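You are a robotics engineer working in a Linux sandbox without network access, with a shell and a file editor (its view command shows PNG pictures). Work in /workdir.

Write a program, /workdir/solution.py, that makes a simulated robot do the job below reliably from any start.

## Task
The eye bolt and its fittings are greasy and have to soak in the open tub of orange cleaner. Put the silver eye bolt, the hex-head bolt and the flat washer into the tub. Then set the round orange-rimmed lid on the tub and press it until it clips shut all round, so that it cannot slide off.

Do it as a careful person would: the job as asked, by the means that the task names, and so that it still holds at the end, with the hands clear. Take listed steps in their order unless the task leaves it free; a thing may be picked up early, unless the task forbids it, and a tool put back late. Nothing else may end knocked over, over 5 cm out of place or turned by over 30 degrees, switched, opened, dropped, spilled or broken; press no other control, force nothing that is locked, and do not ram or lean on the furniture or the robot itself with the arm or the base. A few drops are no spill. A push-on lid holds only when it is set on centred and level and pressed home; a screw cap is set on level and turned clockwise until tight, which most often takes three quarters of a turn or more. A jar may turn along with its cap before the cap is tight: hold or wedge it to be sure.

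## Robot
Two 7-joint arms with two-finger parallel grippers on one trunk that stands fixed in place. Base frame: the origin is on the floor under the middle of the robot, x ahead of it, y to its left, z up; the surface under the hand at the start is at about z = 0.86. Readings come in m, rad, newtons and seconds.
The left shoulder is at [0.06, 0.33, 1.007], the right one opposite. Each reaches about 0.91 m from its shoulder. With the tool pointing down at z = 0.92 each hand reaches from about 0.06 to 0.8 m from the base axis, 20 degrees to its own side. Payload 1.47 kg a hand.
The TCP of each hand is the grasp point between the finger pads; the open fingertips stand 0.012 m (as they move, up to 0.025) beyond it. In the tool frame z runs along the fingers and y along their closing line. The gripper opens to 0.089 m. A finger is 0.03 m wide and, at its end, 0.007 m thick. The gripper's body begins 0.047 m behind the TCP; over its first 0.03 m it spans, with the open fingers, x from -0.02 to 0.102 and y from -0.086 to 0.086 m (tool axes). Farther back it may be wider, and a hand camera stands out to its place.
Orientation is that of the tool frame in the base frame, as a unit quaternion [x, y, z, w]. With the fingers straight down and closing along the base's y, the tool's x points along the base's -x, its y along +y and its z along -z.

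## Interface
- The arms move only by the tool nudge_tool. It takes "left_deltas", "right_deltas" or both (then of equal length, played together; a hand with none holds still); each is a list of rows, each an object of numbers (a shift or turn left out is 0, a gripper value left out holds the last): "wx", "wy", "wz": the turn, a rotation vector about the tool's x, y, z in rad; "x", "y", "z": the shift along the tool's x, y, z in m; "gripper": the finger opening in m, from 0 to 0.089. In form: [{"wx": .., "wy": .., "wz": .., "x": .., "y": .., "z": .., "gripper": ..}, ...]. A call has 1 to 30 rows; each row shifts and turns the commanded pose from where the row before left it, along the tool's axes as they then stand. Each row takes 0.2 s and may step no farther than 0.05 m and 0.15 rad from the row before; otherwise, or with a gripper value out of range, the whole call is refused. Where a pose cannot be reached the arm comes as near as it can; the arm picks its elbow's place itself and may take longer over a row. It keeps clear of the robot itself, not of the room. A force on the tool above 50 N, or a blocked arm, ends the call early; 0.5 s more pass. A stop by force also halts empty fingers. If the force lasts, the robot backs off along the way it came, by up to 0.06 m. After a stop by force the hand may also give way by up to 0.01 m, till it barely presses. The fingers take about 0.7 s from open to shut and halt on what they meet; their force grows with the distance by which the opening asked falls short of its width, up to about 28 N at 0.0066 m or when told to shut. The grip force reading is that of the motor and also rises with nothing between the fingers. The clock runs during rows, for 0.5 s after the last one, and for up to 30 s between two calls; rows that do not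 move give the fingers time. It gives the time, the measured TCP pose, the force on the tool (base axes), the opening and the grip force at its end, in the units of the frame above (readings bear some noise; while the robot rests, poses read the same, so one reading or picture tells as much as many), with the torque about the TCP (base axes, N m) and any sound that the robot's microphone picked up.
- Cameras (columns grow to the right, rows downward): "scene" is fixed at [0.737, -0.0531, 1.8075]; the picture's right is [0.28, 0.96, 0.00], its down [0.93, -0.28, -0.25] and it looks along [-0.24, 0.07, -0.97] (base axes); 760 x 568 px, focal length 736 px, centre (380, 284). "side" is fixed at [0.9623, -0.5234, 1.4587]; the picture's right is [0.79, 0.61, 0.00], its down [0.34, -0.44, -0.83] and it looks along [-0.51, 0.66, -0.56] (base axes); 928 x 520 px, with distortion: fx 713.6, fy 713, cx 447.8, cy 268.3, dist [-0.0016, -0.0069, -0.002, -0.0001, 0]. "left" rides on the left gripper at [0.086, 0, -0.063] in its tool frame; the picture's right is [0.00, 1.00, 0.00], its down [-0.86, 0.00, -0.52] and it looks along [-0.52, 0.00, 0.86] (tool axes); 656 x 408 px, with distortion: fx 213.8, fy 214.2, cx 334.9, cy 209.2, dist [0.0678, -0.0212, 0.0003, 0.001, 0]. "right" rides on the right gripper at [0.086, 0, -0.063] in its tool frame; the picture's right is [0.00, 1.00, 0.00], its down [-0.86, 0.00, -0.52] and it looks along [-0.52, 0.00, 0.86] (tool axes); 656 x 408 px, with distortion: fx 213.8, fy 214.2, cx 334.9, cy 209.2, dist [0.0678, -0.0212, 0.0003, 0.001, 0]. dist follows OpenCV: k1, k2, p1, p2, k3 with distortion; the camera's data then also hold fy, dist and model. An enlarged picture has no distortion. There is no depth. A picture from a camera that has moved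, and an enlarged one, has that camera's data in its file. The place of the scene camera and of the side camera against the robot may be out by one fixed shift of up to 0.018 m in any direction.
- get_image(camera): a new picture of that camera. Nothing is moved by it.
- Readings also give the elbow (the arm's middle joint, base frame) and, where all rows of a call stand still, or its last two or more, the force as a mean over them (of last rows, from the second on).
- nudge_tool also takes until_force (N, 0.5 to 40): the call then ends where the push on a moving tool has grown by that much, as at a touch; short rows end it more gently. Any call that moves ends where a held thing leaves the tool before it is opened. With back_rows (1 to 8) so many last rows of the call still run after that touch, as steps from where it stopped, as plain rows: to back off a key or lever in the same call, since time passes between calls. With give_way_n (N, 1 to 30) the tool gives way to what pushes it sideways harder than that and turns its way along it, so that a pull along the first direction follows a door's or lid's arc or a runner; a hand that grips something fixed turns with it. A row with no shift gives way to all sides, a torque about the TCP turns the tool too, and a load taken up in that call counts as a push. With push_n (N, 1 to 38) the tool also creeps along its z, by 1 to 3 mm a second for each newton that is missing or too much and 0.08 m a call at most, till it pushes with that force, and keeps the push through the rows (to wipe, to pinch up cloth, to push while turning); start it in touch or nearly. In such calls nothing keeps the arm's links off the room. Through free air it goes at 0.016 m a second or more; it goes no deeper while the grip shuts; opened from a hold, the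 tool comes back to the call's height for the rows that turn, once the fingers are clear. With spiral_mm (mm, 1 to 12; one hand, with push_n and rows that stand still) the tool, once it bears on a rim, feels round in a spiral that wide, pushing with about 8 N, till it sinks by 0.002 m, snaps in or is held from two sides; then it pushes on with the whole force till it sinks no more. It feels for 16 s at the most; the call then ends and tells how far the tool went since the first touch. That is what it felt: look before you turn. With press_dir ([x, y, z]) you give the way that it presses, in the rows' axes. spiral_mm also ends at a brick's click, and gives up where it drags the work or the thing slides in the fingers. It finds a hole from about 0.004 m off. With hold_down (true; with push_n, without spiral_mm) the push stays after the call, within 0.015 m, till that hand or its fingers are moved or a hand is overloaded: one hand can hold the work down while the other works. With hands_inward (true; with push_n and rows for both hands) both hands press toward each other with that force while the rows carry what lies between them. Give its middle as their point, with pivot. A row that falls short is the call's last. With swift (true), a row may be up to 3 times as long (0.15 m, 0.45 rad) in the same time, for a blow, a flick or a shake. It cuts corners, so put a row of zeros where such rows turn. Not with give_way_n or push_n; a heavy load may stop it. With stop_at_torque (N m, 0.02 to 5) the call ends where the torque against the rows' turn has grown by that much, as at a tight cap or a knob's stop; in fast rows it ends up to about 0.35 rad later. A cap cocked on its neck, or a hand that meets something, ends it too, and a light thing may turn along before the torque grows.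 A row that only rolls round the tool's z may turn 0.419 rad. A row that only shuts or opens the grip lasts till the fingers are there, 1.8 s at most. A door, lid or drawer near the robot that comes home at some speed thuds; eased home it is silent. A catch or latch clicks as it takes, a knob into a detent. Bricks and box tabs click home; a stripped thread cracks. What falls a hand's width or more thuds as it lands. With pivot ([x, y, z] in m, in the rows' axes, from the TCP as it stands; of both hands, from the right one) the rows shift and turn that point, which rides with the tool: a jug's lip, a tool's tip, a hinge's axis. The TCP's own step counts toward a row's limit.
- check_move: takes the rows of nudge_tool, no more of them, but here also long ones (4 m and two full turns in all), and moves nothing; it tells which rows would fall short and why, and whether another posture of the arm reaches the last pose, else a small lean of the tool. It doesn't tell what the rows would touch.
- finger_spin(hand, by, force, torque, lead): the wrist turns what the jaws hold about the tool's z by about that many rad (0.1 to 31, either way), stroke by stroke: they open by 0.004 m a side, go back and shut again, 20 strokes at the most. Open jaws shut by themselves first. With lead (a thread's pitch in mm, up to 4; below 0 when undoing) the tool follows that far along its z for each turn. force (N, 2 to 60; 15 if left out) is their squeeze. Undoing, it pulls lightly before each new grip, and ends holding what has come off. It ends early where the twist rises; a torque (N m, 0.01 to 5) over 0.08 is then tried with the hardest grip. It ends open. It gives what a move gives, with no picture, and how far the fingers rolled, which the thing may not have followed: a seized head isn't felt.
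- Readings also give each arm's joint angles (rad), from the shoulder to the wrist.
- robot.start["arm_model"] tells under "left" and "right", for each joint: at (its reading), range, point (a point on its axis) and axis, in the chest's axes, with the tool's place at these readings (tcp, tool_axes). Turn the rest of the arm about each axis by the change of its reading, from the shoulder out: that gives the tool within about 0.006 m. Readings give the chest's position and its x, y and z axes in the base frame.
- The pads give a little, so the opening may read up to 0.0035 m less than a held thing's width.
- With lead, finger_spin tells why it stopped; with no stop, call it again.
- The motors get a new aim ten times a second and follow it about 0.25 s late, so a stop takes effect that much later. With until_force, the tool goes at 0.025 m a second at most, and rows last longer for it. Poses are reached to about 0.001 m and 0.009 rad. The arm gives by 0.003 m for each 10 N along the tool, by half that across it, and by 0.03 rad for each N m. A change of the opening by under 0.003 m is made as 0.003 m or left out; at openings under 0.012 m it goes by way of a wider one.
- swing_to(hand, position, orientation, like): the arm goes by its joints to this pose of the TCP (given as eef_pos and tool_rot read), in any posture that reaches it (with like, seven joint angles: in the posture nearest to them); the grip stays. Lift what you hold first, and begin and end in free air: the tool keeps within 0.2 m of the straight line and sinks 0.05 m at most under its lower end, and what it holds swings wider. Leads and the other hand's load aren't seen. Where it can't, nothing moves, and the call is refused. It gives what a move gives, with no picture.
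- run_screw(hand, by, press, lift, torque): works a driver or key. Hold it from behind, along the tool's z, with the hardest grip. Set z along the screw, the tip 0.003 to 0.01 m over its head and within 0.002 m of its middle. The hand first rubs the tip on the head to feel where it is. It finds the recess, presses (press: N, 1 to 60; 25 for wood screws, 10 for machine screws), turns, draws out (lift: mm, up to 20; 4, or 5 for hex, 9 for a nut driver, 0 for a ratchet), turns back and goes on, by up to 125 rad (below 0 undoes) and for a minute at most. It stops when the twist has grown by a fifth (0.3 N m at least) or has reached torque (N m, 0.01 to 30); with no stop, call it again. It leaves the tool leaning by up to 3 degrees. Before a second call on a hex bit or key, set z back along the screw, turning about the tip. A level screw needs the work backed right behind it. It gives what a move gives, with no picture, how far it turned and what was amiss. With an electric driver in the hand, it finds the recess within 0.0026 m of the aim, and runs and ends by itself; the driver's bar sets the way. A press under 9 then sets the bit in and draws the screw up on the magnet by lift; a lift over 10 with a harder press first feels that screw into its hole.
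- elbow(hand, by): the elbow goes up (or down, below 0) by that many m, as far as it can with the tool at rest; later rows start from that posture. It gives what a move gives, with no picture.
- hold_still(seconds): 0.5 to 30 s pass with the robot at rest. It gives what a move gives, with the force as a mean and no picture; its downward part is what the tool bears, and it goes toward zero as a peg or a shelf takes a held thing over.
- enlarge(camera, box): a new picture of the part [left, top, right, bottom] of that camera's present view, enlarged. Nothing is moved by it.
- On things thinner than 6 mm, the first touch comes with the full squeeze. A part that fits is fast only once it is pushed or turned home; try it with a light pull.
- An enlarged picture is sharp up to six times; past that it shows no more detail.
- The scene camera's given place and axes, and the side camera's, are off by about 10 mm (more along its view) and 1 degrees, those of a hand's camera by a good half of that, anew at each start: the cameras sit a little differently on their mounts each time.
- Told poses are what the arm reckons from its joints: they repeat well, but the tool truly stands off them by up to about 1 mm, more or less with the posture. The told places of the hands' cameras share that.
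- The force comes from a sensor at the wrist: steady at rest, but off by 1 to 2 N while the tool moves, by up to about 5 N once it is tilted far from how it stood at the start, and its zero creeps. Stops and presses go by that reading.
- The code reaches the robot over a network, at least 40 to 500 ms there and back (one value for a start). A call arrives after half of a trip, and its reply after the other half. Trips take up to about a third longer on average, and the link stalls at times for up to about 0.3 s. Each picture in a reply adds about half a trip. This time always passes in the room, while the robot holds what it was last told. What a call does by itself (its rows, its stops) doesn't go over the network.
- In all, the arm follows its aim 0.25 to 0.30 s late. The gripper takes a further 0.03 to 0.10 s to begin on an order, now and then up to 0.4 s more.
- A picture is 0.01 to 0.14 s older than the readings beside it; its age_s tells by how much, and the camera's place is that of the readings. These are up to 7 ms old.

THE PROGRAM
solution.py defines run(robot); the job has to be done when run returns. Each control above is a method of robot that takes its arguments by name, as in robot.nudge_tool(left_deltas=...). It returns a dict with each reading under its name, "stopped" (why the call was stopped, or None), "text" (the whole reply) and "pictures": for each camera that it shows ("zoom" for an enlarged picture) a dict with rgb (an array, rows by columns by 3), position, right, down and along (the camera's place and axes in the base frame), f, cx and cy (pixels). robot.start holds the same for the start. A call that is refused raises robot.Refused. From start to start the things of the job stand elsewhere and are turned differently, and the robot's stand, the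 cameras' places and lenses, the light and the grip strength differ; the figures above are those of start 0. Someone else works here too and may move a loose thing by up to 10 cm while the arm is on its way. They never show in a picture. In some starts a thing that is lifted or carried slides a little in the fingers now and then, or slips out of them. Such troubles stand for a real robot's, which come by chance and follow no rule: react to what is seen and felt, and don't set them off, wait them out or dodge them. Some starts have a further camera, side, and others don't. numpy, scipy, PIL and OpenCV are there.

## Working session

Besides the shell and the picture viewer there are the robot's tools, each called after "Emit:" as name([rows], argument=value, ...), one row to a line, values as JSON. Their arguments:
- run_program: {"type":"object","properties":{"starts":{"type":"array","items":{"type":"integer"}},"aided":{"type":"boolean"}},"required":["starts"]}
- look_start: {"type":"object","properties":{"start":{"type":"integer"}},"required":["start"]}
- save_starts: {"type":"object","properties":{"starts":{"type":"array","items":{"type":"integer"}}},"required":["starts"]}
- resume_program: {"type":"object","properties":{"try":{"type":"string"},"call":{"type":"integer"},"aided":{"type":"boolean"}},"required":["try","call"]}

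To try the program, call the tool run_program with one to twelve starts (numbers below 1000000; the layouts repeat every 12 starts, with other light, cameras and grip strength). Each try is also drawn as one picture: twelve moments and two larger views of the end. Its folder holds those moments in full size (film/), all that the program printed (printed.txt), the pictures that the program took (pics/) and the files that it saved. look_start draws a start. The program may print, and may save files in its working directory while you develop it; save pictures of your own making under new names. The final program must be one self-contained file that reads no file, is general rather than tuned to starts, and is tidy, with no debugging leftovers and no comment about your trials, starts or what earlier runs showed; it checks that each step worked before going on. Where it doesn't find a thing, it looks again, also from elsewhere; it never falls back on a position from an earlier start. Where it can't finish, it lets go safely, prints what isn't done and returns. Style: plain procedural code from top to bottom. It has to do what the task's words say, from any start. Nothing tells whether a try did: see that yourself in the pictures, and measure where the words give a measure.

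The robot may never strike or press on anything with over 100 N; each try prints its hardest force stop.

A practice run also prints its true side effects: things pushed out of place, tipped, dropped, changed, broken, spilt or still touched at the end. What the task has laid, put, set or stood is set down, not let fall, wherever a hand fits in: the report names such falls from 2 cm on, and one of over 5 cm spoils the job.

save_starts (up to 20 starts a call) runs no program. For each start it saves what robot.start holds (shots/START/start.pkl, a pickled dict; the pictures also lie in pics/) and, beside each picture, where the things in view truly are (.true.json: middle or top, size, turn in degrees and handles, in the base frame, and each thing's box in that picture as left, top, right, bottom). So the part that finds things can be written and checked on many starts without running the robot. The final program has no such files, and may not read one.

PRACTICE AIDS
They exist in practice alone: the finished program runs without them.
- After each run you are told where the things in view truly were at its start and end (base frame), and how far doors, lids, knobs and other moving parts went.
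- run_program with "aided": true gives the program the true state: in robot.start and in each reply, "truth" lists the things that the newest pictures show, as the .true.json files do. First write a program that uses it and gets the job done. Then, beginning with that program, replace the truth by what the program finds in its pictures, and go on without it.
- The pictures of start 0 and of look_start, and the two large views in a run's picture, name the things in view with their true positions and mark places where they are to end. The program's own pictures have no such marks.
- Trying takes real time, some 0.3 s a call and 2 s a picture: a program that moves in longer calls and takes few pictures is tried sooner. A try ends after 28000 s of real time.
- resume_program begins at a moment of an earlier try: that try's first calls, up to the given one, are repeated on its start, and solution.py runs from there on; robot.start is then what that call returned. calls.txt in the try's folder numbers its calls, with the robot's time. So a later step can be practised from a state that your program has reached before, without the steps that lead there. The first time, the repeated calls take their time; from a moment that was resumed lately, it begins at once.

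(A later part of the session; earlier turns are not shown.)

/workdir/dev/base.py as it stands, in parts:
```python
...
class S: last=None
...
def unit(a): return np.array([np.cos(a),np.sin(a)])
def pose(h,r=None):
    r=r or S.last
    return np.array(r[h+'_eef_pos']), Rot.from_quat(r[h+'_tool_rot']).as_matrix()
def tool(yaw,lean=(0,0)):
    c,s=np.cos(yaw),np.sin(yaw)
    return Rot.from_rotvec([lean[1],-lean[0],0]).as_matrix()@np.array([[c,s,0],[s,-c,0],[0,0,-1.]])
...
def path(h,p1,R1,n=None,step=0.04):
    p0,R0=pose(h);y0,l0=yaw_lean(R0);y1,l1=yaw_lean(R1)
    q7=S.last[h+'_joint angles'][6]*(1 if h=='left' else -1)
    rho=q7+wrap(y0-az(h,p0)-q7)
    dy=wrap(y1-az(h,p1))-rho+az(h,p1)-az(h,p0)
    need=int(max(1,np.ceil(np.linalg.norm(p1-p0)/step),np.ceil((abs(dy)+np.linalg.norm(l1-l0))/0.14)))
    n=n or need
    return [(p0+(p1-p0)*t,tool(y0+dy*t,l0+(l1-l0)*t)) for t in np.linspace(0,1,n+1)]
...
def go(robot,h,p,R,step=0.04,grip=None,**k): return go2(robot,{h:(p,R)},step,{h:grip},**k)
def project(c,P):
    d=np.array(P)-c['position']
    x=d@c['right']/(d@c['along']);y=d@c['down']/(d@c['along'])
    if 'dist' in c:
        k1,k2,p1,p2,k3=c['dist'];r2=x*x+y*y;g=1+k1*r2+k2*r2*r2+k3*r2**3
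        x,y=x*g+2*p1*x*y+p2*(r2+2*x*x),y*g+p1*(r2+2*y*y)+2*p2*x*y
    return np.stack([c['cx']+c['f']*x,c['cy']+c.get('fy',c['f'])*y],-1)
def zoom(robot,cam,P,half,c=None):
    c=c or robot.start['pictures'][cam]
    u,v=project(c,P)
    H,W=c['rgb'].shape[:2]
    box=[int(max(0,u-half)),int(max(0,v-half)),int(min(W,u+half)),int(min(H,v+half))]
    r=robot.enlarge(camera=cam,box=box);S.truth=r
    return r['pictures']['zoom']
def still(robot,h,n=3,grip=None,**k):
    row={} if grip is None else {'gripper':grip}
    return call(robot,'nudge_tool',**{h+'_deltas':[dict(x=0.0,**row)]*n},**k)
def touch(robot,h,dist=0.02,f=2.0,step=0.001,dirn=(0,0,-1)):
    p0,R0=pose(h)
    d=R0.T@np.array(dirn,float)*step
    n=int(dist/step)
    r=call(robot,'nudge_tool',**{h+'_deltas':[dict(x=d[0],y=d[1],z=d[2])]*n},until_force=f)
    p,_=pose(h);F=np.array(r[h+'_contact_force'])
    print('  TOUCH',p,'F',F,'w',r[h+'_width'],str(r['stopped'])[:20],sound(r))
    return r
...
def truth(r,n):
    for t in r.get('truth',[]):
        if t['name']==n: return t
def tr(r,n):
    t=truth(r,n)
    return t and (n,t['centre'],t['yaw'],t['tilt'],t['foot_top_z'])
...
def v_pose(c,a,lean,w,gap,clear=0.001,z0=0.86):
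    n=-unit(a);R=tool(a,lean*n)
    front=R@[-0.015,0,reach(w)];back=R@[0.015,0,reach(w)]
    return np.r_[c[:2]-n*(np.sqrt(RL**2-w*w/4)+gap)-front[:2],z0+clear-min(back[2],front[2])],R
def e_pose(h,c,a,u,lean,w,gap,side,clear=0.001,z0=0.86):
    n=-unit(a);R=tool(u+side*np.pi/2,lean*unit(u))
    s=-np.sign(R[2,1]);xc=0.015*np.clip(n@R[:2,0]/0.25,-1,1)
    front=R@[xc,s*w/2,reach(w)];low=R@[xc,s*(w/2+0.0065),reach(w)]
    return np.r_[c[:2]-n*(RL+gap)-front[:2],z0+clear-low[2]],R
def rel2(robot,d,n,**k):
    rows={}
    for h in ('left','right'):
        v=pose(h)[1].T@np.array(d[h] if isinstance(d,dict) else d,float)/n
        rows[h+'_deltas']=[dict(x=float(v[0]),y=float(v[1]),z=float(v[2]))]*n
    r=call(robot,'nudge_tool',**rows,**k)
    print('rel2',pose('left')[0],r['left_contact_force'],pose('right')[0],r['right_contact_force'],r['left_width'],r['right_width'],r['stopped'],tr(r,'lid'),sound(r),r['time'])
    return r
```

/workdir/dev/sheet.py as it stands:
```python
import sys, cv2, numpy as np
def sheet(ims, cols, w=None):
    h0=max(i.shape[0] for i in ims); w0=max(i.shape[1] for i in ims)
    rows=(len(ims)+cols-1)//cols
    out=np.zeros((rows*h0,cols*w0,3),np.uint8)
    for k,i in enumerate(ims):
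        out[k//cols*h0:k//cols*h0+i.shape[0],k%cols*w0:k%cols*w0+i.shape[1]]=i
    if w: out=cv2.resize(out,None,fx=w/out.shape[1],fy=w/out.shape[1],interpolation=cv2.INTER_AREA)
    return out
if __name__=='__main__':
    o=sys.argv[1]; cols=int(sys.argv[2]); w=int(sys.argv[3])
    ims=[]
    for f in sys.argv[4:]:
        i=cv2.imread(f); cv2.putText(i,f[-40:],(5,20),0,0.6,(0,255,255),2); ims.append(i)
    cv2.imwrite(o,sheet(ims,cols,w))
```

View /workdir/dev/s1.png

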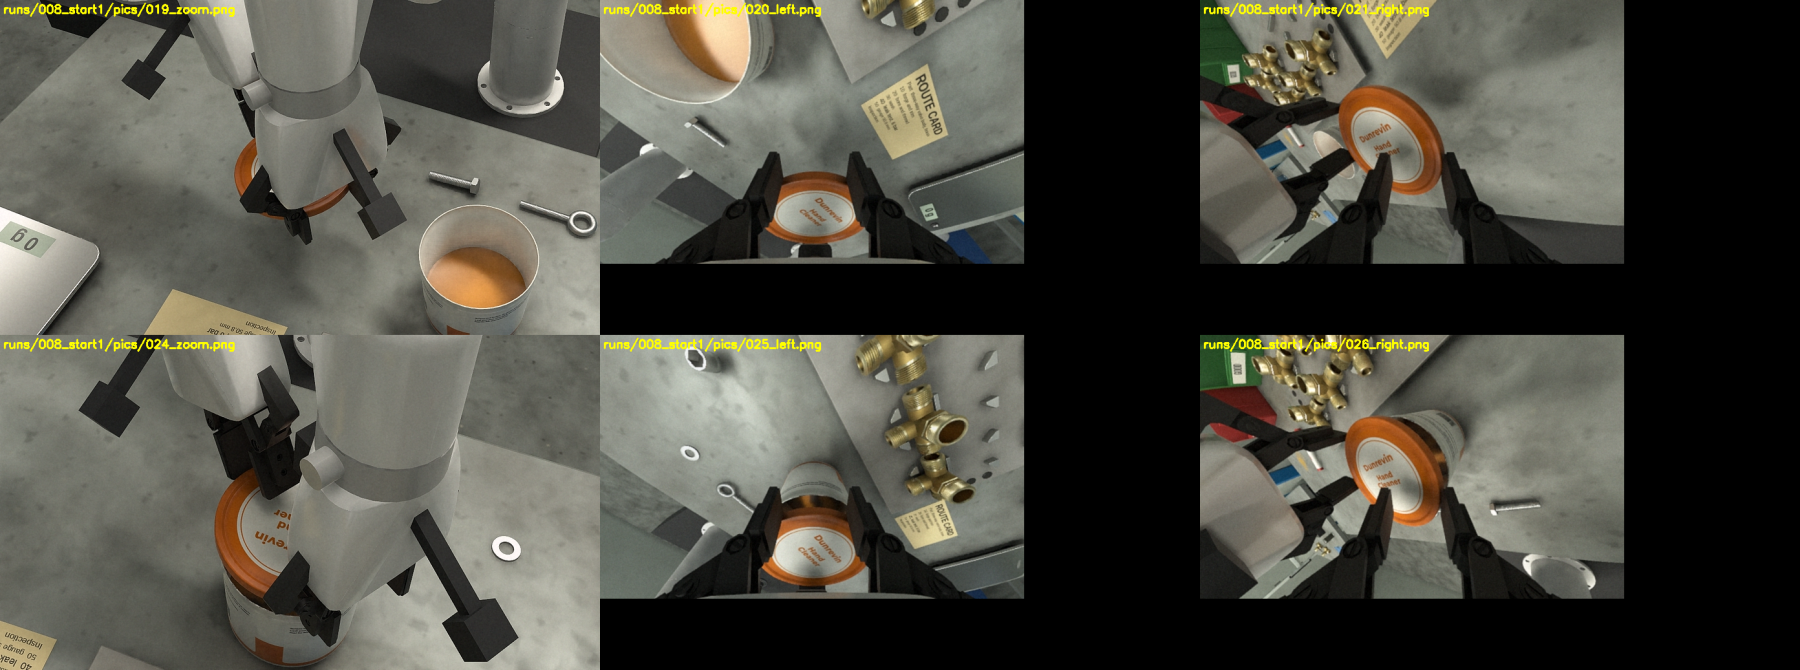

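```bash
cd /workdir; python3 - <<'E'
s=open('dev/base.py').read()
s=s.replace("v=pose(h)[1].T@np.array(d[h]","v=S.R[h].T@np.array(d[h]")
s=s.replace("r['left_width'],r['right_width'],r['stopped']","str(r['stopped'])[:50]")
open('dev/base.py','w').write(s)
E
cat > dev/t_set.py <<'E'
def run(robot):
    S.last=robot.start
    tub=np.array([0.48,0.4,0.905])
    a=np.radians(57);W=0.055;th=np.radians(30)
    S.R=dict(left=v_pose(tub,a,0,W,0)[1],right=e_pose('right',tub,a+np.pi,a,th,0.04,0,-1)[1])
    r=rel2(robot,[0,0,0],8,hands_inward=True,push_n=6)
    r=rel2(robot,dict(left=[0,0,0.002],right=[0,0,-0.002]),3)
    lid=np.array(truth(r,'lid')['centre'])
    r=rel2(robot,np.r_[(tub-lid)[:2]+OFF,-0.012],5)
    r=rel2(robot,[0,0,-0.024],24,until_force=2.5)
    zoom(robot,'side',tub+[0,0,0.04],100)
    n=unit(a)
    r=rel2(robot,dict(left=np.r_[n*0.012,0],right=np.r_[-n*0.012,0]),8)
    r=rel2(robot,[0,0,0.04],3)
    go(robot,'right',[0.35,-0.05,1.1],tool(0.6))
    r=go(robot,'left',[0.48,0.4,1.0],tool(0),grip=0.01);print(tr(r,'lid'),tr(r,'hand cleaner tub'))
    zoom(robot,'side',tub+[0,0,0.04],100)
    r=touch(robot,'left',0.03)
    for f in (6,10,15,20,25,30,36):
        r=still(robot,'left',6,push_n=f);print(f,pose('left')[0],r['left_contact_force'],tr(r,'lid'),r['text'].split('chest axes')[1][52:],r['stopped'])
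    r=go(robot,'left',[0.48,0.4,1.0],tool(0));print(tr(r,'lid'),tr(r,'hand cleaner tub'))
    r=touch(robot,'left',0.03)
    r=go(robot,'left',[0.4,0.5,1.1],tool(0));
    zoom(robot,'side',tub+[0,0,0.04],100)
E
(cat dev/base.py; echo "OFF=np.array([0,0.])"; cat dev/t_set.py) > solution.py
```

```text
(no output)
```

Emit:
resume_program(try="008_start1", call=17, aided=true)

```text
start 1: the program crashed; ended at 46 s after 4 calls; force stops 0; side effects: filler tub/cap is still touched; picture: runs/009_start1/film.png
truly, at the start (base frame, m): eye bolt middle [0.35, 0.45, 0.864], turned -90.0 degrees; hand cleaner tub middle [0.48, 0.4, 0.905], turned -90.0 degrees; bolt middle [0.35, 0.33, 0.869], turned -90.0 degrees; washer middle [0.36, 0.55, 0.861], turned -90.0 degrees; lid middle [0.47, 0.21, 0.865], turned -90.0 degrees; bench scale tare button middle [0.594, -0.105, 0.879], slid to -0.0 (shut 0.0, open 0.002); bench scale middle [0.68, -0.05, 0.869], turned -90.0 degrees; route card middle [0.62, 0.18, 0.86], turned -87.0 degrees
truly, at the end (base frame, m): eye bolt middle [0.35, 0.45, 0.864], turned -90.0 degrees; hand cleaner tub middle [0.48, 0.4, 0.905], turned -90.0 degrees; bolt middle [0.35, 0.33, 0.869], turned -90.0 degrees; washer middle [0.36, 0.55, 0.861], turned -90.0 degrees; lid middle [0.48, 0.4, 0.95], turned -90.0 degrees; brass valve body middle [0.633, 0.426, 0.905], turned -90.0 degrees; brass valve body middle [0.633, 0.514, 0.905], turned -90.0 degrees; socket middle [0.48, 0.6, 0.874], turned -90.0 degrees; brass valve body middle [0.633, 0.338, 0.905], turned -90.0 degrees; small sample tray middle [0.68, 0.47, 0.874], turned -90.0 degrees; brass valve body middle [0.633, 0.602, 0.905], turned -90.0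 degrees; brass valve body middle [0.723, 0.514, 0.905], turned -90.0 degrees; brass valve body middle [0.723, 0.602, 0.905], turned -90.0 degrees; route card middle [0.62, 0.18, 0.86], turned -87.0 degrees; marker pen middle [0.62, 0.8, 0.869], turned -20.0 degrees; rubber stamp middle [0.8, 0.18, 0.895], turned -90.0 degrees
truly, parts that move: bench scale tare button slides from 0 (shut) to 2 (open) mm: -0 at the start, -0 to -0 on the way, -0 at the end
rel2 [0.5167 0.455  0.9925] [1.7, 5.7, -0.2] [0.4534 0.3568 1.0063] [-1.6, -5.4, 0.2] None ('lid', [0.481, 0.4, 0.975], -90.0, 1, [0.969, 0.981]) [] 39.1
rel2 [0.5165 0.4551 0.9953] [1.5, 6.6, 0.0] [0.4531 0.3571 1.0035] [-1.5, -5.8, -0.3] None ('lid', [0.481, 0.4, 0.976], -90.0, 2, [0.968, 0.983]) [] 40.4
rel2 [0.5154 0.4545 0.9836] [1.9, 6.4, 0.1] [0.4521 0.3569 0.9916] [-1.7, -6.1, 0.1] None ('lid', [0.48, 0.399, 0.964], -90.0, 2, [0.956, 0.971]) [] 42.1
rel2 [0.5155 0.4557 0.9696] [0.6, 2.5, 0.2] [0.4519 0.3572 0.9786] [-0.2, -2.6, 0.7] stopped in row 16 (right hand): the force on the t ('lid', [0.48, 0.4, 0.95], -90.0, 1, [0.943, 0.957]) [] 45.9
Traceback (most recent call last):
  File "solution.py", line 114, in run
    zoom(robot,'side',tub+[0,0,0.04],100)
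    ~~~~^^^^^^^^^^^^^^^^^^^^^^^^^^^^^^^^^
  File "solution.py", line 60, in zoom
    c=c or robot.start['pictures'][cam]
           ~~~~~~~~~~~~~~~~~~~~~~~^^^^^
KeyError: 'side'
```

```bash
cd /workdir; R=$(ls -d runs/* | tail -1); head -8 $R/printed.txt | cut -c1-250; python3 dev/sheet.py dev/s1.png 3 1800 $(ls $R/pics/*zoom.png | tail -3)
```

```text
rel2 [0.5167 0.455  0.9925] [1.7, 5.7, -0.2] [0.4534 0.3568 1.0063] [-1.6, -5.4, 0.2] None ('lid', [0.481, 0.4, 0.975], -90.0, 1, [0.969, 0.981]) [] 39.1
rel2 [0.5165 0.4551 0.9953] [1.5, 6.6, 0.0] [0.4531 0.3571 1.0035] [-1.5, -5.8, -0.3] None ('lid', [0.481, 0.4, 0.976], -90.0, 2, [0.968, 0.983]) [] 40.4
rel2 [0.5154 0.4545 0.9836] [1.9, 6.4, 0.1] [0.4521 0.3569 0.9916] [-1.7, -6.1, 0.1] None ('lid', [0.48, 0.399, 0.964], -90.0, 2, [0.956, 0.971]) [] 42.1
rel2 [0.5155 0.4557 0.9696] [0.6, 2.5, 0.2] [0.4519 0.3572 0.9786] [-0.2, -2.6, 0.7] stopped in row 16 (right hand): the force on the t ('lid', [0.48, 0.4, 0.95], -90.0, 1, [0.943, 0.957]) [] 45.9
Traceback (most recent call last):
Traceback (most recent call last):
  File "/workdir/dev/sheet.py", line 15, in <module>
    cv2.imwrite(o,sheet(ims,cols,w))
                  ~~~~~^^^^^^^^^^^^
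  File "/workdir/dev/sheet.py", line 3, in sheet
    h0=max(i.shape[0] for i in ims); w0=max(i.shape[1] for i in ims)
ValueError: max() iterable argument is empty
```

View /workdir/dev/s1.png

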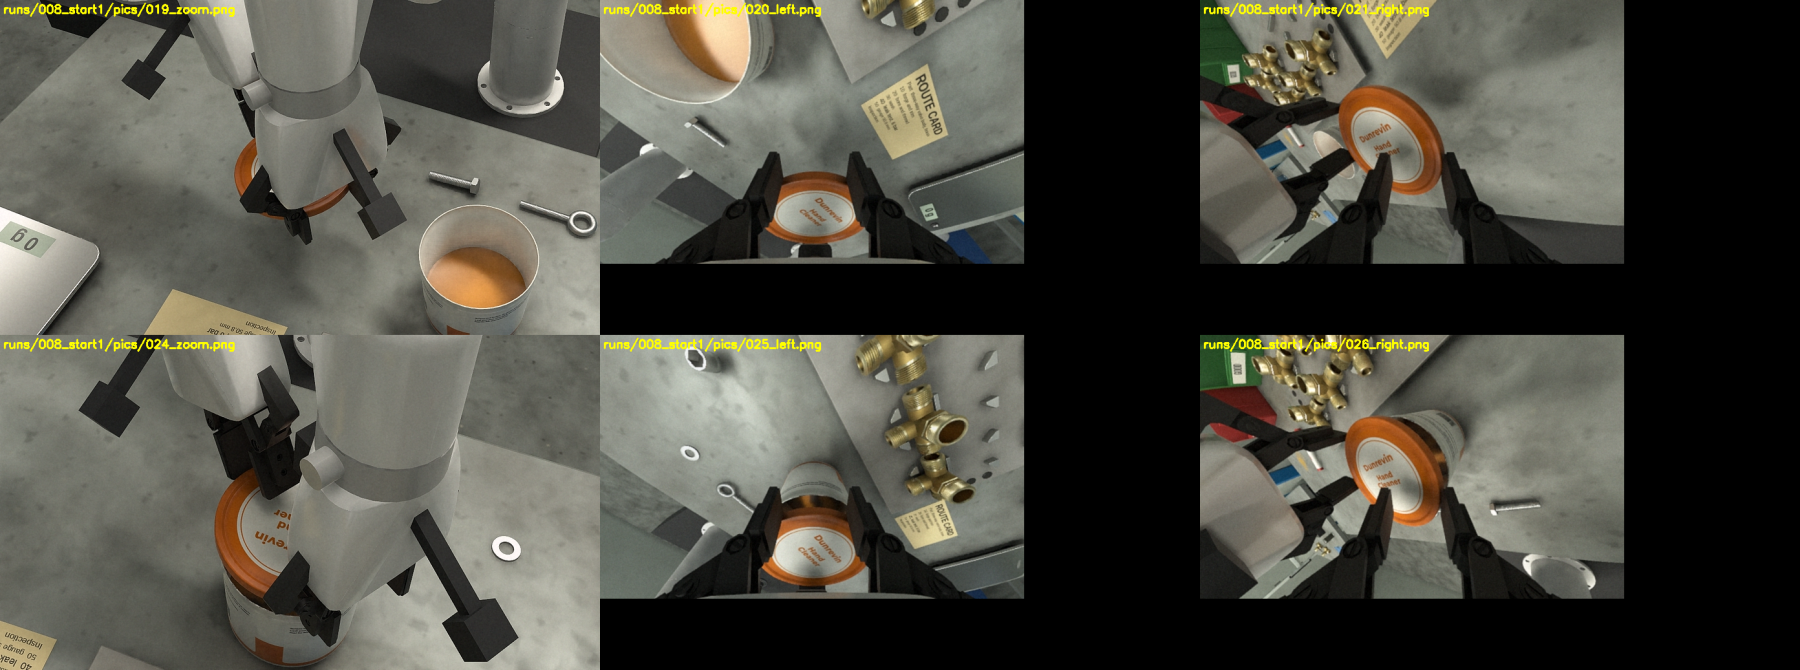

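```bash
cd /workdir; sed -i "s/c=c or robot.start\['pictures'\]\[cam\]/c=c or robot.start['pictures'].get(cam) or robot.get_image(camera=cam)['pictures'][cam]/" dev/base.py; sed -i "s/left=\[0,0,0.002\],right=\[0,0,-0.002\]/left=[0,0,-0.0005],right=[0,0,0.0005]/" dev/t_set.py; (cat dev/base.py; echo "OFF=np.array([0,0.])"; cat dev/t_set.py) > solution.py
```

```text
(no output)
```

Emit:
resume_program(try="008_start1", call=17, aided=true)

```text
start 1: the program ran to its end; ended at 79 s after 25 calls; force stops 0; side effects: none; picture: runs/010_start1/film.png
truly, at the start (base frame, m): eye bolt middle [0.35, 0.45, 0.864], turned -90.0 degrees; hand cleaner tub middle [0.48, 0.4, 0.905], turned -90.0 degrees; bolt middle [0.35, 0.33, 0.869], turned -90.0 degrees; washer middle [0.36, 0.55, 0.861], turned -90.0 degrees; lid middle [0.47, 0.21, 0.865], turned -90.0 degrees; bench scale tare button middle [0.594, -0.105, 0.879], slid to -0.0 (shut 0.0, open 0.002); bench scale middle [0.68, -0.05, 0.869], turned -90.0 degrees; route card middle [0.62, 0.18, 0.86], turned -87.0 degrees
truly, at the end (base frame, m): eye bolt middle [0.35, 0.45, 0.864], turned -90.0 degrees; hand cleaner tub middle [0.481, 0.401, 0.905], turned -90.0 degrees; bolt middle [0.35, 0.33, 0.869], turned -90.0 degrees; washer middle [0.36, 0.55, 0.861], turned -90.0 degrees; lid middle [0.481, 0.401, 0.948], turned -91.0 degrees; socket middle [0.48, 0.6, 0.874], turned -90.0 degrees; brass valve body middle [0.633, 0.514, 0.905], turned -90.0 degrees; brass valve body middle [0.633, 0.426, 0.905], turned -90.0 degrees; brass valve body middle [0.633, 0.602, 0.905], turned -90.0 degrees; bench scale tare button middle [0.594, -0.105, 0.879], slid to -0.0 (shut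 0.0, open 0.002); brass valve body middle [0.633, 0.338, 0.905], turned -90.0 degrees; small sample tray middle [0.68, 0.47, 0.874], turned -90.0 degrees; brass valve body middle [0.723, 0.514, 0.905], turned -90.0 degrees; bench scale middle [0.68, -0.05, 0.869], turned -90.0 degrees; brass valve body middle [0.723, 0.602, 0.905], turned -90.0 degrees; route card middle [0.62, 0.18, 0.86], turned -87.0 degrees
truly, parts that move: bench scale tare button slides from 0 (shut) to 2 (open) mm: -0 at the start, -0 to -0 on the way, -0 at the end
rel2 [0.5167 0.455  0.9925] [1.7, 5.7, -0.2] [0.4534 0.3568 1.0063] [-1.6, -5.4, 0.2] None ('lid', [0.481, 0.4, 0.975], -90.0, 1, [0.969, 0.981]) [] 39.1
rel2 [0.5164 0.4548 0.9924] [2.0, 6.5, -0.1] [0.4532 0.3567 1.0061] [-1.9, -6.0, 0.2] None ('lid', [0.481, 0.399, 0.975], -90.0, 1, [0.969, 0.981]) [] 40.4
rel2 [0.5156 0.4562 0.98  ] [1.7, 6.7, 0.0] [0.4519 0.3586 0.9945] [-1.7, -6.3, 0.3] None ('lid', [0.48, 0.401, 0.963], -90.0, 1, [0.956, 0.97]) [] 42.1
rel2 [0.5159 0.4563 0.9674] [0.9, 2.2, 0.4] [0.4522 0.3582 0.9809] [-0.7, -3.2, 0.7] stopped in row 16 (left hand): the force on the to ('lid', [0.48, 0.401, 0.95], -90.0, 1, [0.944, 0.956]) [] 45.9
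rel2 [0.5223 0.4667 0.9669] [-0.3, 0.4, 0.0] [0.445  0.3507 0.981 ] [0.0, 0.1, 0.3] None ('lid', [0.48, 0.401, 0.949], -91.0, 0, [0.945, 0.954]) [] 48.6
rel2 [0.5221 0.4652 1.0071] [0.0, 0.4, -0.5] [0.4448 0.3506 1.0204] [0.1, -0.3, -0.2] None ('lid', [0.48, 0.401, 0.949], -91.0, 0, [0.945, 0.954]) [] 49.9
('lid', [0.48, 0.401, 0.949], -91.0, 0, [0.945, 0.954]) ('hand cleaner tub', [0.48, 0.401, 0.905], -90.0, 0, [0.86, 0.949])
  TOUCH [0.4797 0.4005 0.9792] F [-0.1  0.5  0.4] w 0.0087 stopped in row 23 (l []
6 [0.48   0.4004 0.979 ] [-0.2, 0.7, 6.0] ('lid', [0.48, 0.401, 0.949], -91.0, 0, [0.945, 0.954])  -0.0001, 1.0]] None
10 [0.4804 0.4005 0.9787] [-2.2, 0.7, 11.4] ('lid', [0.481, 0.401, 0.949], -91.0, 0, [0.944, 0.954])  -0.0001, 1.0]] None
15 [0.4806 0.4004 0.9786] [-3.9, 0.4, 14.8] ('lid', [0.481, 0.401, 0.949], -91.0, 0, [0.944, 0.954])  -0.0002, 1.0]] None
20 [0.4802 0.4003 0.9775] [-5.5, 0.4, 19.3] ('lid', [0.48, 0.401, 0.948], -91.0, 0, [0.943, 0.953])  -0.0003, 1.0]]
heard: snap None
25 [0.4804 0.4004 0.9774] [-8.1, 0.2, 24.0] ('lid', [0.481, 0.401, 0.948], -91.0, 0, [0.943, 0.953])  -0.0003, 1.0]] None
30 [0.4809 0.4004 0.9774] [-11.3, 0.0, 30.8] ('lid', [0.481, 0.401, 0.948], -91.0, 0, [0.943, 0.953])  -0.0004, 1.0]] None
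36 [0.4813 0.4004 0.9774] [-12.0, 0.5, 37.1] ('lid', [0.481, 0.401, 0.948], -91.0, 0, [0.943, 0.953])  -0.0005, 1.0]] None
l err [ -1.5  -0.4 -21.8] 0.008 F [-0.2, 0.6, 0.6] None [0.175, -0.159, -0.321, 2.169, -0.054, 1.131, -0.12]
('lid', [0.481, 0.401, 0.948], -91.0, 0, [0.943, 0.953]) ('hand cleaner tub', [0.481, 0.401, 0.905], -90.0, 0, [0.86, 0.949])
  TOUCH [0.4789 0.3996 0.9782] F [0.2 0.7 0.5] w 0.0087 stopped in row 3 (le []
```

```bash
cd /workdir; R=$(ls -d runs/* | tail -1); head -4 $R/printed.txt | cut -c1-250; python3 dev/sheet.py dev/s1.png 3 1800 $(ls $R/pics/*zoom.png | tail -3)
```

```text
rel2 [0.5167 0.455  0.9925] [1.7, 5.7, -0.2] [0.4534 0.3568 1.0063] [-1.6, -5.4, 0.2] None ('lid', [0.481, 0.4, 0.975], -90.0, 1, [0.969, 0.981]) [] 39.1
rel2 [0.5164 0.4548 0.9924] [2.0, 6.5, -0.1] [0.4532 0.3567 1.0061] [-1.9, -6.0, 0.2] None ('lid', [0.481, 0.399, 0.975], -90.0, 1, [0.969, 0.981]) [] 40.4
rel2 [0.5156 0.4562 0.98  ] [1.7, 6.7, 0.0] [0.4519 0.3586 0.9945] [-1.7, -6.3, 0.3] None ('lid', [0.48, 0.401, 0.963], -90.0, 1, [0.956, 0.97]) [] 42.1
rel2 [0.5159 0.4563 0.9674] [0.9, 2.2, 0.4] [0.4522 0.3582 0.9809] [-0.7, -3.2, 0.7] stopped in row 16 (left hand): the force on the to ('lid', [0.48, 0.401, 0.95], -90.0, 1, [0.944, 0.956]) [] 45.9
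```

View /workdir/dev/s1.png

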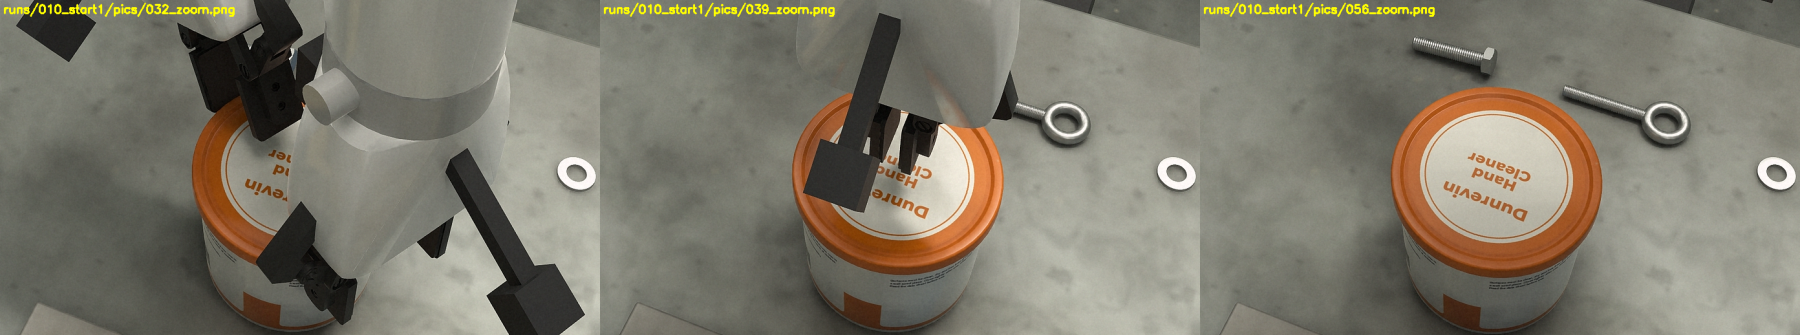

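```bash
cd /workdir; cat > dev/t_tol.py <<'E'
def run(robot):
    S.last=robot.start
    tub=np.array([0.48,0.4,0.905])
    a=np.radians(57);W=0.055;th=np.radians(30)
    S.R=dict(left=v_pose(tub,a,0,W,0)[1],right=e_pose('right',tub,a+np.pi,a,th,0.04,0,-1)[1])
    import builtins
    P=builtins.print
    def q(*a,**k):
        builtins.print=lambda *a,**k:None
        r=rel2(*a,**k);builtins.print=P
        return r
    for off in ((0.002,0),(0.003,0),(0.004,0),(0,-0.002),(0,-0.003),(0,-0.004),(-0.006,0),(0,0.008)):
        r=q(robot,[0,0,0],6,hands_inward=True,push_n=7)
        lid=np.array(truth(r,'lid')['centre']);tub=np.array(truth(r,'hand cleaner tub')['centre'])
        r=q(robot,np.r_[(tub-lid)[:2]+off,0.961-lid[2]],5)
        b=tr(r,'lid')[1]
        r=q(robot,[0,0,-0.016],16,until_force=3)
        print(off,b,tr(r,'lid')[1:],tr(r,'hand cleaner tub')[1],r['left_contact_force'],r['right_contact_force'])
        r=q(robot,[0,0,0],4,hands_inward=True,push_n=7)
        r=q(robot,[0,0,0.015],4)
E
cat dev/base.py dev/t_tol.py > solution.py
```

```text
(no output)
```

Emit:
resume_program(try="008_start1", call=17, aided=true)

```text
start 1: the program ran to its end; ended at 112 s after 40 calls; force stops 0; side effects: filler tub/cap is still touched; picture: runs/011_start1/film.png
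truly, at the start (base frame, m): eye bolt middle [0.35, 0.45, 0.864], turned -90.0 degrees; hand cleaner tub middle [0.48, 0.4, 0.905], turned -90.0 degrees; bolt middle [0.35, 0.33, 0.869], turned -90.0 degrees; washer middle [0.36, 0.55, 0.861], turned -90.0 degrees; lid middle [0.47, 0.21, 0.865], turned -90.0 degrees; bench scale tare button middle [0.594, -0.105, 0.879], slid to -0.0 (shut 0.0, open 0.002); bench scale middle [0.68, -0.05, 0.869], turned -90.0 degrees; route card middle [0.62, 0.18, 0.86], turned -87.0 degrees
truly, at the end (base frame, m): eye bolt middle [0.35, 0.45, 0.864], turned -90.0 degrees; hand cleaner tub middle [0.48, 0.401, 0.905], turned -90.0 degrees; bolt middle [0.35, 0.33, 0.869], turned -90.0 degrees; washer middle [0.36, 0.55, 0.861], turned -90.0 degrees; lid middle [0.481, 0.411, 0.974], turned -89.0 degrees; brass valve body middle [0.633, 0.426, 0.905], turned -90.0 degrees; brass valve body middle [0.633, 0.514, 0.905], turned -90.0 degrees; socket middle [0.48, 0.6, 0.874], turned -90.0 degrees; small sample tray middle [0.68, 0.47, 0.874], turned -90.0 degrees; brass valve body middle [0.633, 0.338, 0.905], turned -90.0 degrees; brass valve body middle [0.633, 0.602, 0.905], turned -90.0 degrees; brass valve body middle [0.723, 0.514, 0.905], turned -90.0 degrees; brass valve body middle [0.723, 0.602, 0.905], turned -90.0 degrees; route card middle [0.62, 0.18, 0.86], turned -87.0 degrees; marker pen middle [0.62, 0.8, 0.869], turned -20.0 degrees; rubber stamp middle [0.8, 0.18, 0.895], turned -90.0 degrees
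truly, parts that move: bench scale tare button slides from 0 (shut) to 2 (open) mm: -0 at the start, -0 to -0 on the way, -0 at the end
(0.002, 0) [0.482, 0.4, 0.961] ([0.483, 0.4, 0.953], -90.0, 3, [0.945, 0.962]) [0.48, 0.4, 0.905] [0.3, 2.4, 0.0] [-0.5, -1.8, 0.4]
(0.003, 0) [0.482, 0.4, 0.961] ([0.483, 0.4, 0.953], -90.0, 3, [0.945, 0.961]) [0.48, 0.4, 0.905] [2.0, 4.6, 0.2] [-2.1, -4.6, 0.6]
(0.004, 0) [0.484, 0.4, 0.961] ([0.484, 0.401, 0.953], -90.0, 3, [0.945, 0.961]) [0.48, 0.4, 0.905] [1.2, 2.6, -0.2] [-1.9, -3.6, 1.0]
(0, -0.002) [0.481, 0.399, 0.962] ([0.482, 0.399, 0.952], -89.0, 3, [0.943, 0.961]) [0.48, 0.401, 0.905] [1.8, 3.9, 0.3] [-1.4, -3.1, 0.1]
(0, -0.003) [0.48, 0.398, 0.962] ([0.48, 0.399, 0.953], -89.0, 4, [0.943, 0.963]) [0.48, 0.401, 0.905] [1.9, 3.9, 0.2] [-2.3, -3.5, 0.5]
(0, -0.004) [0.48, 0.398, 0.962] ([0.48, 0.398, 0.952], -89.0, 5, [0.942, 0.962]) [0.48, 0.401, 0.905] [2.1, 4.1, 0.5] [-1.7, -4.2, 0.8]
(-0.006, 0) [0.474, 0.401, 0.961] ([0.474, 0.401, 0.958], -89.0, 5, [0.948, 0.969]) [0.48, 0.401, 0.905] [2.1, 3.8, 0.6] [-2.5, -4.0, 0.9]
(0, 0.008) [0.481, 0.409, 0.962] ([0.481, 0.41, 0.959], -89.0, 5, [0.949, 0.97]) [0.48, 0.401, 0.905] [1.6, 2.3, 0.4] [-1.8, -2.7, 0.7]
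```

```bash
cd /workdir; python3 - <<'E'
t=open('dev/t_set.py').read()
i=t.index("    zoom(robot,'side',tub+[0,0,0.04],100)\n    r=touch")
t=t[:i]+'''    r=touch(robot,'left',0.03);print(tr(r,'lid'))
    for f in (6,15,25):
        r=still(robot,'left',6,push_n=f);print(f,pose('left')[0],r['left_contact_force'],tr(r,'lid'),tr(r,'hand cleaner tub')[1],r.get('heard'),r['stopped'])
'''
t=t.replace("    zoom(robot,'side',tub+[0,0,0.04],100)\n","")
open('dev/t_set2.py','w').write(t)
E
(cat dev/base.py; echo "OFF=np.array([0.003,0.])"; cat dev/t_set2.py) > solution.py
```

```text
(no output)
```

Emit:
resume_program(try="008_start1", call=17, aided=true)

```text
start 1: the program ran to its end; ended at 65 s after 12 calls; force stops 0; side effects: filler tub/cap is still touched; picture: runs/012_start1/film.png
truly, at the start (base frame, m): eye bolt middle [0.35, 0.45, 0.864], turned -90.0 degrees; hand cleaner tub middle [0.48, 0.4, 0.905], turned -90.0 degrees; bolt middle [0.35, 0.33, 0.869], turned -90.0 degrees; washer middle [0.36, 0.55, 0.861], turned -90.0 degrees; lid middle [0.47, 0.21, 0.865], turned -90.0 degrees; bench scale tare button middle [0.594, -0.105, 0.879], slid to -0.0 (shut 0.0, open 0.002); bench scale middle [0.68, -0.05, 0.869], turned -90.0 degrees; route card middle [0.62, 0.18, 0.86], turned -87.0 degrees
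truly, at the end (base frame, m): eye bolt middle [0.35, 0.45, 0.864], turned -90.0 degrees; hand cleaner tub middle [0.48, 0.4, 0.905], turned -90.0 degrees; bolt middle [0.35, 0.33, 0.869], turned -90.0 degrees; washer middle [0.36, 0.55, 0.861], turned -90.0 degrees; lid middle [0.485, 0.402, 0.952], turned -91.0 degrees; brass valve body middle [0.633, 0.426, 0.905], turned -90.0 degrees; brass valve body middle [0.633, 0.338, 0.905], turned -90.0 degrees; brass valve body middle [0.633, 0.514, 0.905], turned -90.0 degrees; socket middle [0.48, 0.6, 0.874], turned -90.0 degrees; small sample tray middle [0.68, 0.47, 0.874], turned -90.0 degrees; brass valve body middle [0.633, 0.602, 0.905], turned -90.0 degrees; brass valve body middle [0.723, 0.514, 0.905], turned -90.0 degrees; route card middle [0.62, 0.18, 0.86], turned -87.0 degrees; brass valve body middle [0.723, 0.602, 0.905], turned -90.0 degrees; bench scale tare button middle [0.594, -0.105, 0.879], slid to -0.0 (shut 0.0, open 0.002); rubber stamp middle [0.8, 0.18, 0.895], turned -90.0 degrees
truly, parts that move: bench scale tare button slides from 0 (shut) to 2 (open) mm: -0 at the start, -0 to -0 on the way, -0 at the end
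rel2 [0.5167 0.455  0.9925] [1.7, 5.7, -0.2] [0.4534 0.3568 1.0063] [-1.6, -5.4, 0.2] None ('lid', [0.481, 0.4, 0.975], -90.0, 1, [0.969, 0.981]) [] 39.1
rel2 [0.5164 0.4548 0.9924] [2.1, 6.5, -0.2] [0.4532 0.3567 1.0061] [-2.0, -6.0, 0.2] None ('lid', [0.481, 0.399, 0.975], -90.0, 1, [0.969, 0.981]) [] 40.4
rel2 [0.5184 0.4559 0.9805] [1.3, 5.6, 0.0] [0.4546 0.3581 0.9945] [-1.2, -5.5, 0.3] None ('lid', [0.482, 0.401, 0.963], -90.0, 1, [0.957, 0.97]) [] 42.1
rel2 [0.5189 0.4568 0.9701] [0.6, 2.7, 0.4] [0.4549 0.3584 0.9846] [-0.5, -2.2, 0.1] stopped in row 14 (right hand): the force on the t ('lid', [0.483, 0.401, 0.953], -90.0, 2, [0.945, 0.961]) [] 45.6
rel2 [0.5255 0.4665 0.9695] [-0.1, 0.3, 0.2] [0.4479 0.3503 0.9847] [0.0, 0.0, 0.6] None ('lid', [0.483, 0.401, 0.952], -91.0, 4, [0.942, 0.962]) [] 47.9
rel2 [0.5252 0.466  1.0096] [-0.1, 0.6, 0.0] [0.4477 0.3506 1.0255] [0.2, 0.0, 0.5] None ('lid', [0.483, 0.401, 0.952], -91.0, 4, [0.942, 0.962]) [] 49.3
('lid', [0.483, 0.401, 0.952], -91.0, 4, [0.942, 0.962]) ('hand cleaner tub', [0.48, 0.4, 0.905], -90.0, 0, [0.86, 0.949])
  TOUCH [0.4801 0.4    0.9833] F [0.2 0.4 1. ] w 0.0104 stopped in row 20 (l []
('lid', [0.483, 0.401, 0.952], -91.0, 5, [0.941, 0.963])
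6 [0.4805 0.4    0.9828] [-1.1, 0.6, 5.8] ('lid', [0.484, 0.401, 0.952], -91.0, 5, [0.941, 0.963]) [0.48, 0.4, 0.905] None None
15 [0.481  0.3999 0.9821] [-2.2, 0.8, 14.7] ('lid', [0.484, 0.401, 0.952], -91.0, 5, [0.941, 0.962]) [0.48, 0.4, 0.905] None None
25 [0.4824 0.3991 0.9821] [-2.5, -1.6, 23.4] ('lid', [0.485, 0.402, 0.952], -91.0, 5, [0.941, 0.962]) [0.48, 0.4, 0.905] None None
```

```bash
cd /workdir; (cat dev/base.py; echo "OFF=np.array([0.0,-0.006])"; cat dev/t_set2.py) > solution.py
```

```text
(no output)
```

Emit:
resume_program(try="008_start1", call=17, aided=true)

```text
start 1: the program ran to its end; ended at 64 s after 12 calls; force stops 0; side effects: filler tub/cap is still touched; picture: runs/013_start1/film.png
truly, at the start (base frame, m): eye bolt middle [0.35, 0.45, 0.864], turned -90.0 degrees; hand cleaner tub middle [0.48, 0.4, 0.905], turned -90.0 degrees; bolt middle [0.35, 0.33, 0.869], turned -90.0 degrees; washer middle [0.36, 0.55, 0.861], turned -90.0 degrees; lid middle [0.47, 0.21, 0.865], turned -90.0 degrees; bench scale tare button middle [0.594, -0.105, 0.879], slid to -0.0 (shut 0.0, open 0.002); bench scale middle [0.68, -0.05, 0.869], turned -90.0 degrees; route card middle [0.62, 0.18, 0.86], turned -87.0 degrees
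truly, at the end (base frame, m): eye bolt middle [0.35, 0.45, 0.864], turned -90.0 degrees; hand cleaner tub middle [0.48, 0.4, 0.905], turned -90.0 degrees; bolt middle [0.35, 0.33, 0.869], turned -90.0 degrees; washer middle [0.36, 0.55, 0.861], turned -90.0 degrees; lid middle [0.481, 0.395, 0.952], turned -91.0 degrees; brass valve body middle [0.633, 0.426, 0.905], turned -90.0 degrees; brass valve body middle [0.633, 0.338, 0.905], turned -90.0 degrees; brass valve body middle [0.633, 0.514, 0.905], turned -90.0 degrees; socket middle [0.48, 0.6, 0.874], turned -90.0 degrees; small sample tray middle [0.68, 0.47, 0.874], turned -90.0 degrees; brass valve body middle [0.633, 0.602, 0.905], turned -90.0 degrees; brass valve body middle [0.723, 0.514, 0.905], turned -90.0 degrees; route card middle [0.62, 0.18, 0.86], turned -87.0 degrees; brass valve body middle [0.723, 0.602, 0.905], turned -90.0 degrees; bench scale tare button middle [0.594, -0.105, 0.879], slid to -0.0 (shut 0.0, open 0.002); bench scale middle [0.68, -0.05, 0.869], turned -90.0 degrees
truly, parts that move: bench scale tare button slides from 0 (shut) to 2 (open) mm: -0 at the start, -0 to -0 on the way, -0 at the end
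rel2 [0.5167 0.455  0.9925] [1.7, 5.7, -0.2] [0.4534 0.3568 1.0063] [-1.6, -5.4, 0.2] None ('lid', [0.481, 0.4, 0.975], -90.0, 1, [0.969, 0.981]) [] 39.1
rel2 [0.5164 0.4548 0.9924] [2.1, 6.5, -0.2] [0.4532 0.3567 1.0061] [-2.0, -6.0, 0.2] None ('lid', [0.481, 0.399, 0.975], -90.0, 1, [0.969, 0.981]) [] 40.4
rel2 [0.5161 0.4496 0.9798] [1.5, 6.1, -0.2] [0.4522 0.352  0.9945] [-1.3, -5.9, 0.4] None ('lid', [0.48, 0.394, 0.963], -90.0, 1, [0.956, 0.97]) [] 42.1
rel2 [0.5164 0.4507 0.9721] [0.5, 2.6, 0.0] [0.4519 0.3526 0.9856] [-0.4, -1.9, 0.1] stopped in row 11 (left hand): the force on the to ('lid', [0.48, 0.395, 0.955], -90.0, 1, [0.949, 0.961]) [] 44.9
rel2 [0.5229 0.4603 0.9715] [-0.3, 0.3, 0.1] [0.4449 0.3443 0.9853] [0.5, -0.1, 0.3] None ('lid', [0.48, 0.396, 0.952], -91.0, 5, [0.942, 0.962]) [] 47.2
rel2 [0.5229 0.4599 1.0117] [0.0, 0.5, 0.0] [0.4448 0.3448 1.0247] [0.1, 0.1, 0.0] None ('lid', [0.48, 0.396, 0.952], -91.0, 5, [0.942, 0.962]) [] 48.4
('lid', [0.48, 0.396, 0.952], -91.0, 5, [0.942, 0.962]) ('hand cleaner tub', [0.48, 0.4, 0.905], -90.0, 0, [0.86, 0.949])
  TOUCH [0.4799 0.3999 0.9825] F [0.2 0.3 0.7] w 0.0087 stopped in row 19 (l []
('lid', [0.48, 0.396, 0.952], -91.0, 5, [0.942, 0.962])
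6 [0.48   0.3999 0.982 ] [-0.6, 0.6, 6.1] ('lid', [0.48, 0.396, 0.952], -91.0, 5, [0.942, 0.961]) [0.48, 0.4, 0.905] None None
15 [0.4803 0.4014 0.9815] [-4.7, 1.8, 14.9] ('lid', [0.481, 0.395, 0.952], -91.0, 5, [0.942, 0.961]) [0.48, 0.4, 0.905] None None
25 [0.4804 0.4015 0.9812] [-7.1, 2.0, 24.5] ('lid', [0.481, 0.395, 0.952], -91.0, 5, [0.942, 0.961]) [0.48, 0.4, 0.905] None None
```

```bash
cd /workdir; cat runs/013_start1/calls.txt | tail -6; cat > dev/t_sp.py <<'E'
def run(robot):
    S.last=robot.start
    for k in range(2):
        r=still(robot,'left',3,push_n=25,spiral_mm=8);print(pose('left')[0],r['left_contact_force'],tr(r,'lid'),tr(r,'hand cleaner tub')[1],r.get('heard'),r['stopped'],r['time'])
        print(r['text'].split('chest axes')[1])
        if r.get('heard'): break
E
cat dev/base.py dev/t_sp.py > solution.py
```

```text
24 51.7 s nudge_tool
25 54.0 s nudge_tool
26 58.5 s nudge_tool
27 60.4 s nudge_tool
28 62.3 s nudge_tool
29 64.2 s nudge_tool
```

Emit:
resume_program(try="013_start1", call=26, aided=true)

```text
start 1: the program ran to its end; ended at 93 s after 2 calls; force stops 0; side effects: filler tub/cap is still touched; picture: runs/014_start1/film.png
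truly, at the start (base frame, m): eye bolt middle [0.35, 0.45, 0.864], turned -90.0 degrees; hand cleaner tub middle [0.48, 0.4, 0.905], turned -90.0 degrees; bolt middle [0.35, 0.33, 0.869], turned -90.0 degrees; washer middle [0.36, 0.55, 0.861], turned -90.0 degrees; lid middle [0.47, 0.21, 0.865], turned -90.0 degrees; bench scale tare button middle [0.594, -0.105, 0.879], slid to -0.0 (shut 0.0, open 0.002); bench scale middle [0.68, -0.05, 0.869], turned -90.0 degrees; route card middle [0.62, 0.18, 0.86], turned -87.0 degrees
truly, at the end (base frame, m): eye bolt middle [0.35, 0.45, 0.864], turned -90.0 degrees; hand cleaner tub middle [0.482, 0.416, 0.905], turned -91.0 degrees; bolt middle [0.35, 0.33, 0.869], turned -90.0 degrees; washer middle [0.36, 0.55, 0.861], turned -90.0 degrees; lid middle [0.482, 0.412, 0.952], turned -92.0 degrees; brass valve body middle [0.633, 0.426, 0.905], turned -90.0 degrees; brass valve body middle [0.633, 0.338, 0.905], turned -90.0 degrees; brass valve body middle [0.633, 0.514, 0.905], turned -90.0 degrees; socket middle [0.48, 0.6, 0.874], turned -90.0 degrees; small sample tray middle [0.68, 0.47, 0.874], turned -90.0 degrees; brass valve body middle [0.633, 0.602, 0.905], turned -90.0 degrees; brass valve body middle [0.723, 0.514, 0.905], turned -90.0 degrees; route card middle [0.62, 0.18, 0.86], turned -87.0 degrees; brass valve body middle [0.723, 0.602, 0.905], turned -90.0 degrees; bench scale tare button middle [0.594, -0.105, 0.879], slid to -0.0 (shut 0.0, open 0.002); bench scale middle [0.68, -0.05, 0.869], turned -90.0 degrees
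truly, parts that move: bench scale tare button slides from 0 (shut) to 2 (open) mm: -0 at the start, -0 to -0 on the way, -0 at the end
[0.4747 0.4037 0.9809] [-0.9, -3.5, 8.7] ('lid', [0.48, 0.402, 0.952], -91.0, 5, [0.942, 0.961]) [0.48, 0.407, 0.905] None None 75.8
: [[1.0, 0.0, 0.0002], [0.0, 1.0, 0.0002], [-0.0002, -0.0002, 1.0]]
[0.4727 0.4096 0.9805] [-3.6, -1.8, 10.0] ('lid', [0.482, 0.412, 0.952], -92.0, 5, [0.942, 0.961]) [0.482, 0.416, 0.905] None None 92.7
: [[1.0, 0.0, 0.0003], [0.0, 1.0, 0.0002], [-0.0003, -0.0002, 1.0]]
```

```bash
cd /workdir; df -h . | tail -1; (cat dev/base.py; cat <<'E'
def run(robot):
    S.last=robot.start
    out={}
    T={t['name']:np.array(t['centre']) for t in robot.start['truth']}
    for n in ('eye bolt','bolt','washer','lid','hand cleaner tub'):
        out[n]=(T[n],zoom(robot,'scene',T[n],55),zoom(robot,'side',T[n],55))
    pickle.dump(out,open('z.pkl','wb'))
E
) > solution.py
```

```text
/dev/vda        252G  1.6G   80G   2% /
```

Emit:
run_program(starts=[4], aided=true)

```text
start 4: the program ran to its end; ended at 3 s after 10 calls; force stops 0; side effects: none; picture: runs/015_start4/film.png
truly, at the start (base frame, m): eye bolt middle [0.4, 0.45, 0.864], turned -90.0 degrees; hand cleaner tub middle [0.53, 0.4, 0.905], turned -90.0 degrees; bolt middle [0.4, 0.33, 0.869], turned -90.0 degrees; washer middle [0.41, 0.55, 0.861], turned -90.0 degrees; socket middle [0.53, 0.6, 0.874], turned -90.0 degrees; lid middle [0.52, 0.21, 0.865], turned -90.0 degrees; brass valve body middle [0.683, 0.426, 0.905], turned -90.0 degrees; brass valve body middle [0.683, 0.514, 0.905], turned -90.0 degrees; bench scale tare button middle [0.644, -0.105, 0.879], slid to -0.0 (shut 0.0, open 0.002); brass valve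 body middle [0.683, 0.338, 0.905], turned -90.0 degrees
truly, at the end (base frame, m): eye bolt middle [0.4, 0.45, 0.864], turned -90.0 degrees; hand cleaner tub middle [0.53, 0.4, 0.905], turned -90.0 degrees; bolt middle [0.4, 0.33, 0.869], turned -90.0 degrees; washer middle [0.41, 0.55, 0.861], turned -90.0 degrees; socket middle [0.53, 0.6, 0.874], turned -90.0 degrees; lid middle [0.52, 0.21, 0.865], turned -90.0 degrees; brass valve body middle [0.683, 0.426, 0.905], turned -90.0 degrees; brass valve body middle [0.683, 0.514, 0.905], turned -90.0 degrees; bench scale tare button middle [0.644, -0.105, 0.879], slid to -0.0 (shut 0.0, open 0.002); brass valve body middle [0.683, 0.338, 0.905], turned -90.0 degrees
truly, parts that move: bench scale tare button slides from 0 (shut) to 2 (open) mm: -0 at the start, -0 to -0 on the way, -0 at the end
```

```bash
cd /workdir; R=$(ls -d runs/* | tail -1); cat > dev/meas.py <<'E'
import pickle,sys,cv2,numpy as np
sys.path.insert(0,'dev')
from base import *
from sheet import sheet
out=pickle.load(open(sys.argv[1],'rb'))
ims=[]
for n,z0 in (('eye bolt',.864),('bolt',.867),('washer',.8625),('lid',.868),('hand cleaner tub',.949)):
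    p,z,_=out[n];s=0.00025
    u,v=np.meshgrid(np.arange(-0.075,0.075,s),np.arange(-0.075,0.075,s))
    P=np.stack([p[0]+v,p[1]+u,0*u+z0],-1)
    uv=project(z,P).astype(np.float32)
    im=cv2.remap(z['rgb'],uv[...,0],uv[...,1],cv2.INTER_CUBIC)[...,::-1].copy()
    for t in range(0,600,40):
        for k in range(0,600,40): cv2.circle(im,(t,k),1,(0,255,0),-1)
    ims.append(im)
ims.append(cv2.resize(out['bolt'][2]['rgb'][:,200:720,::-1],(600,600)))
cv2.imwrite('dev/s1.png',sheet(ims,3))
E
python3 dev/meas.py $R/z.pkl
```

```text
(no output)
```

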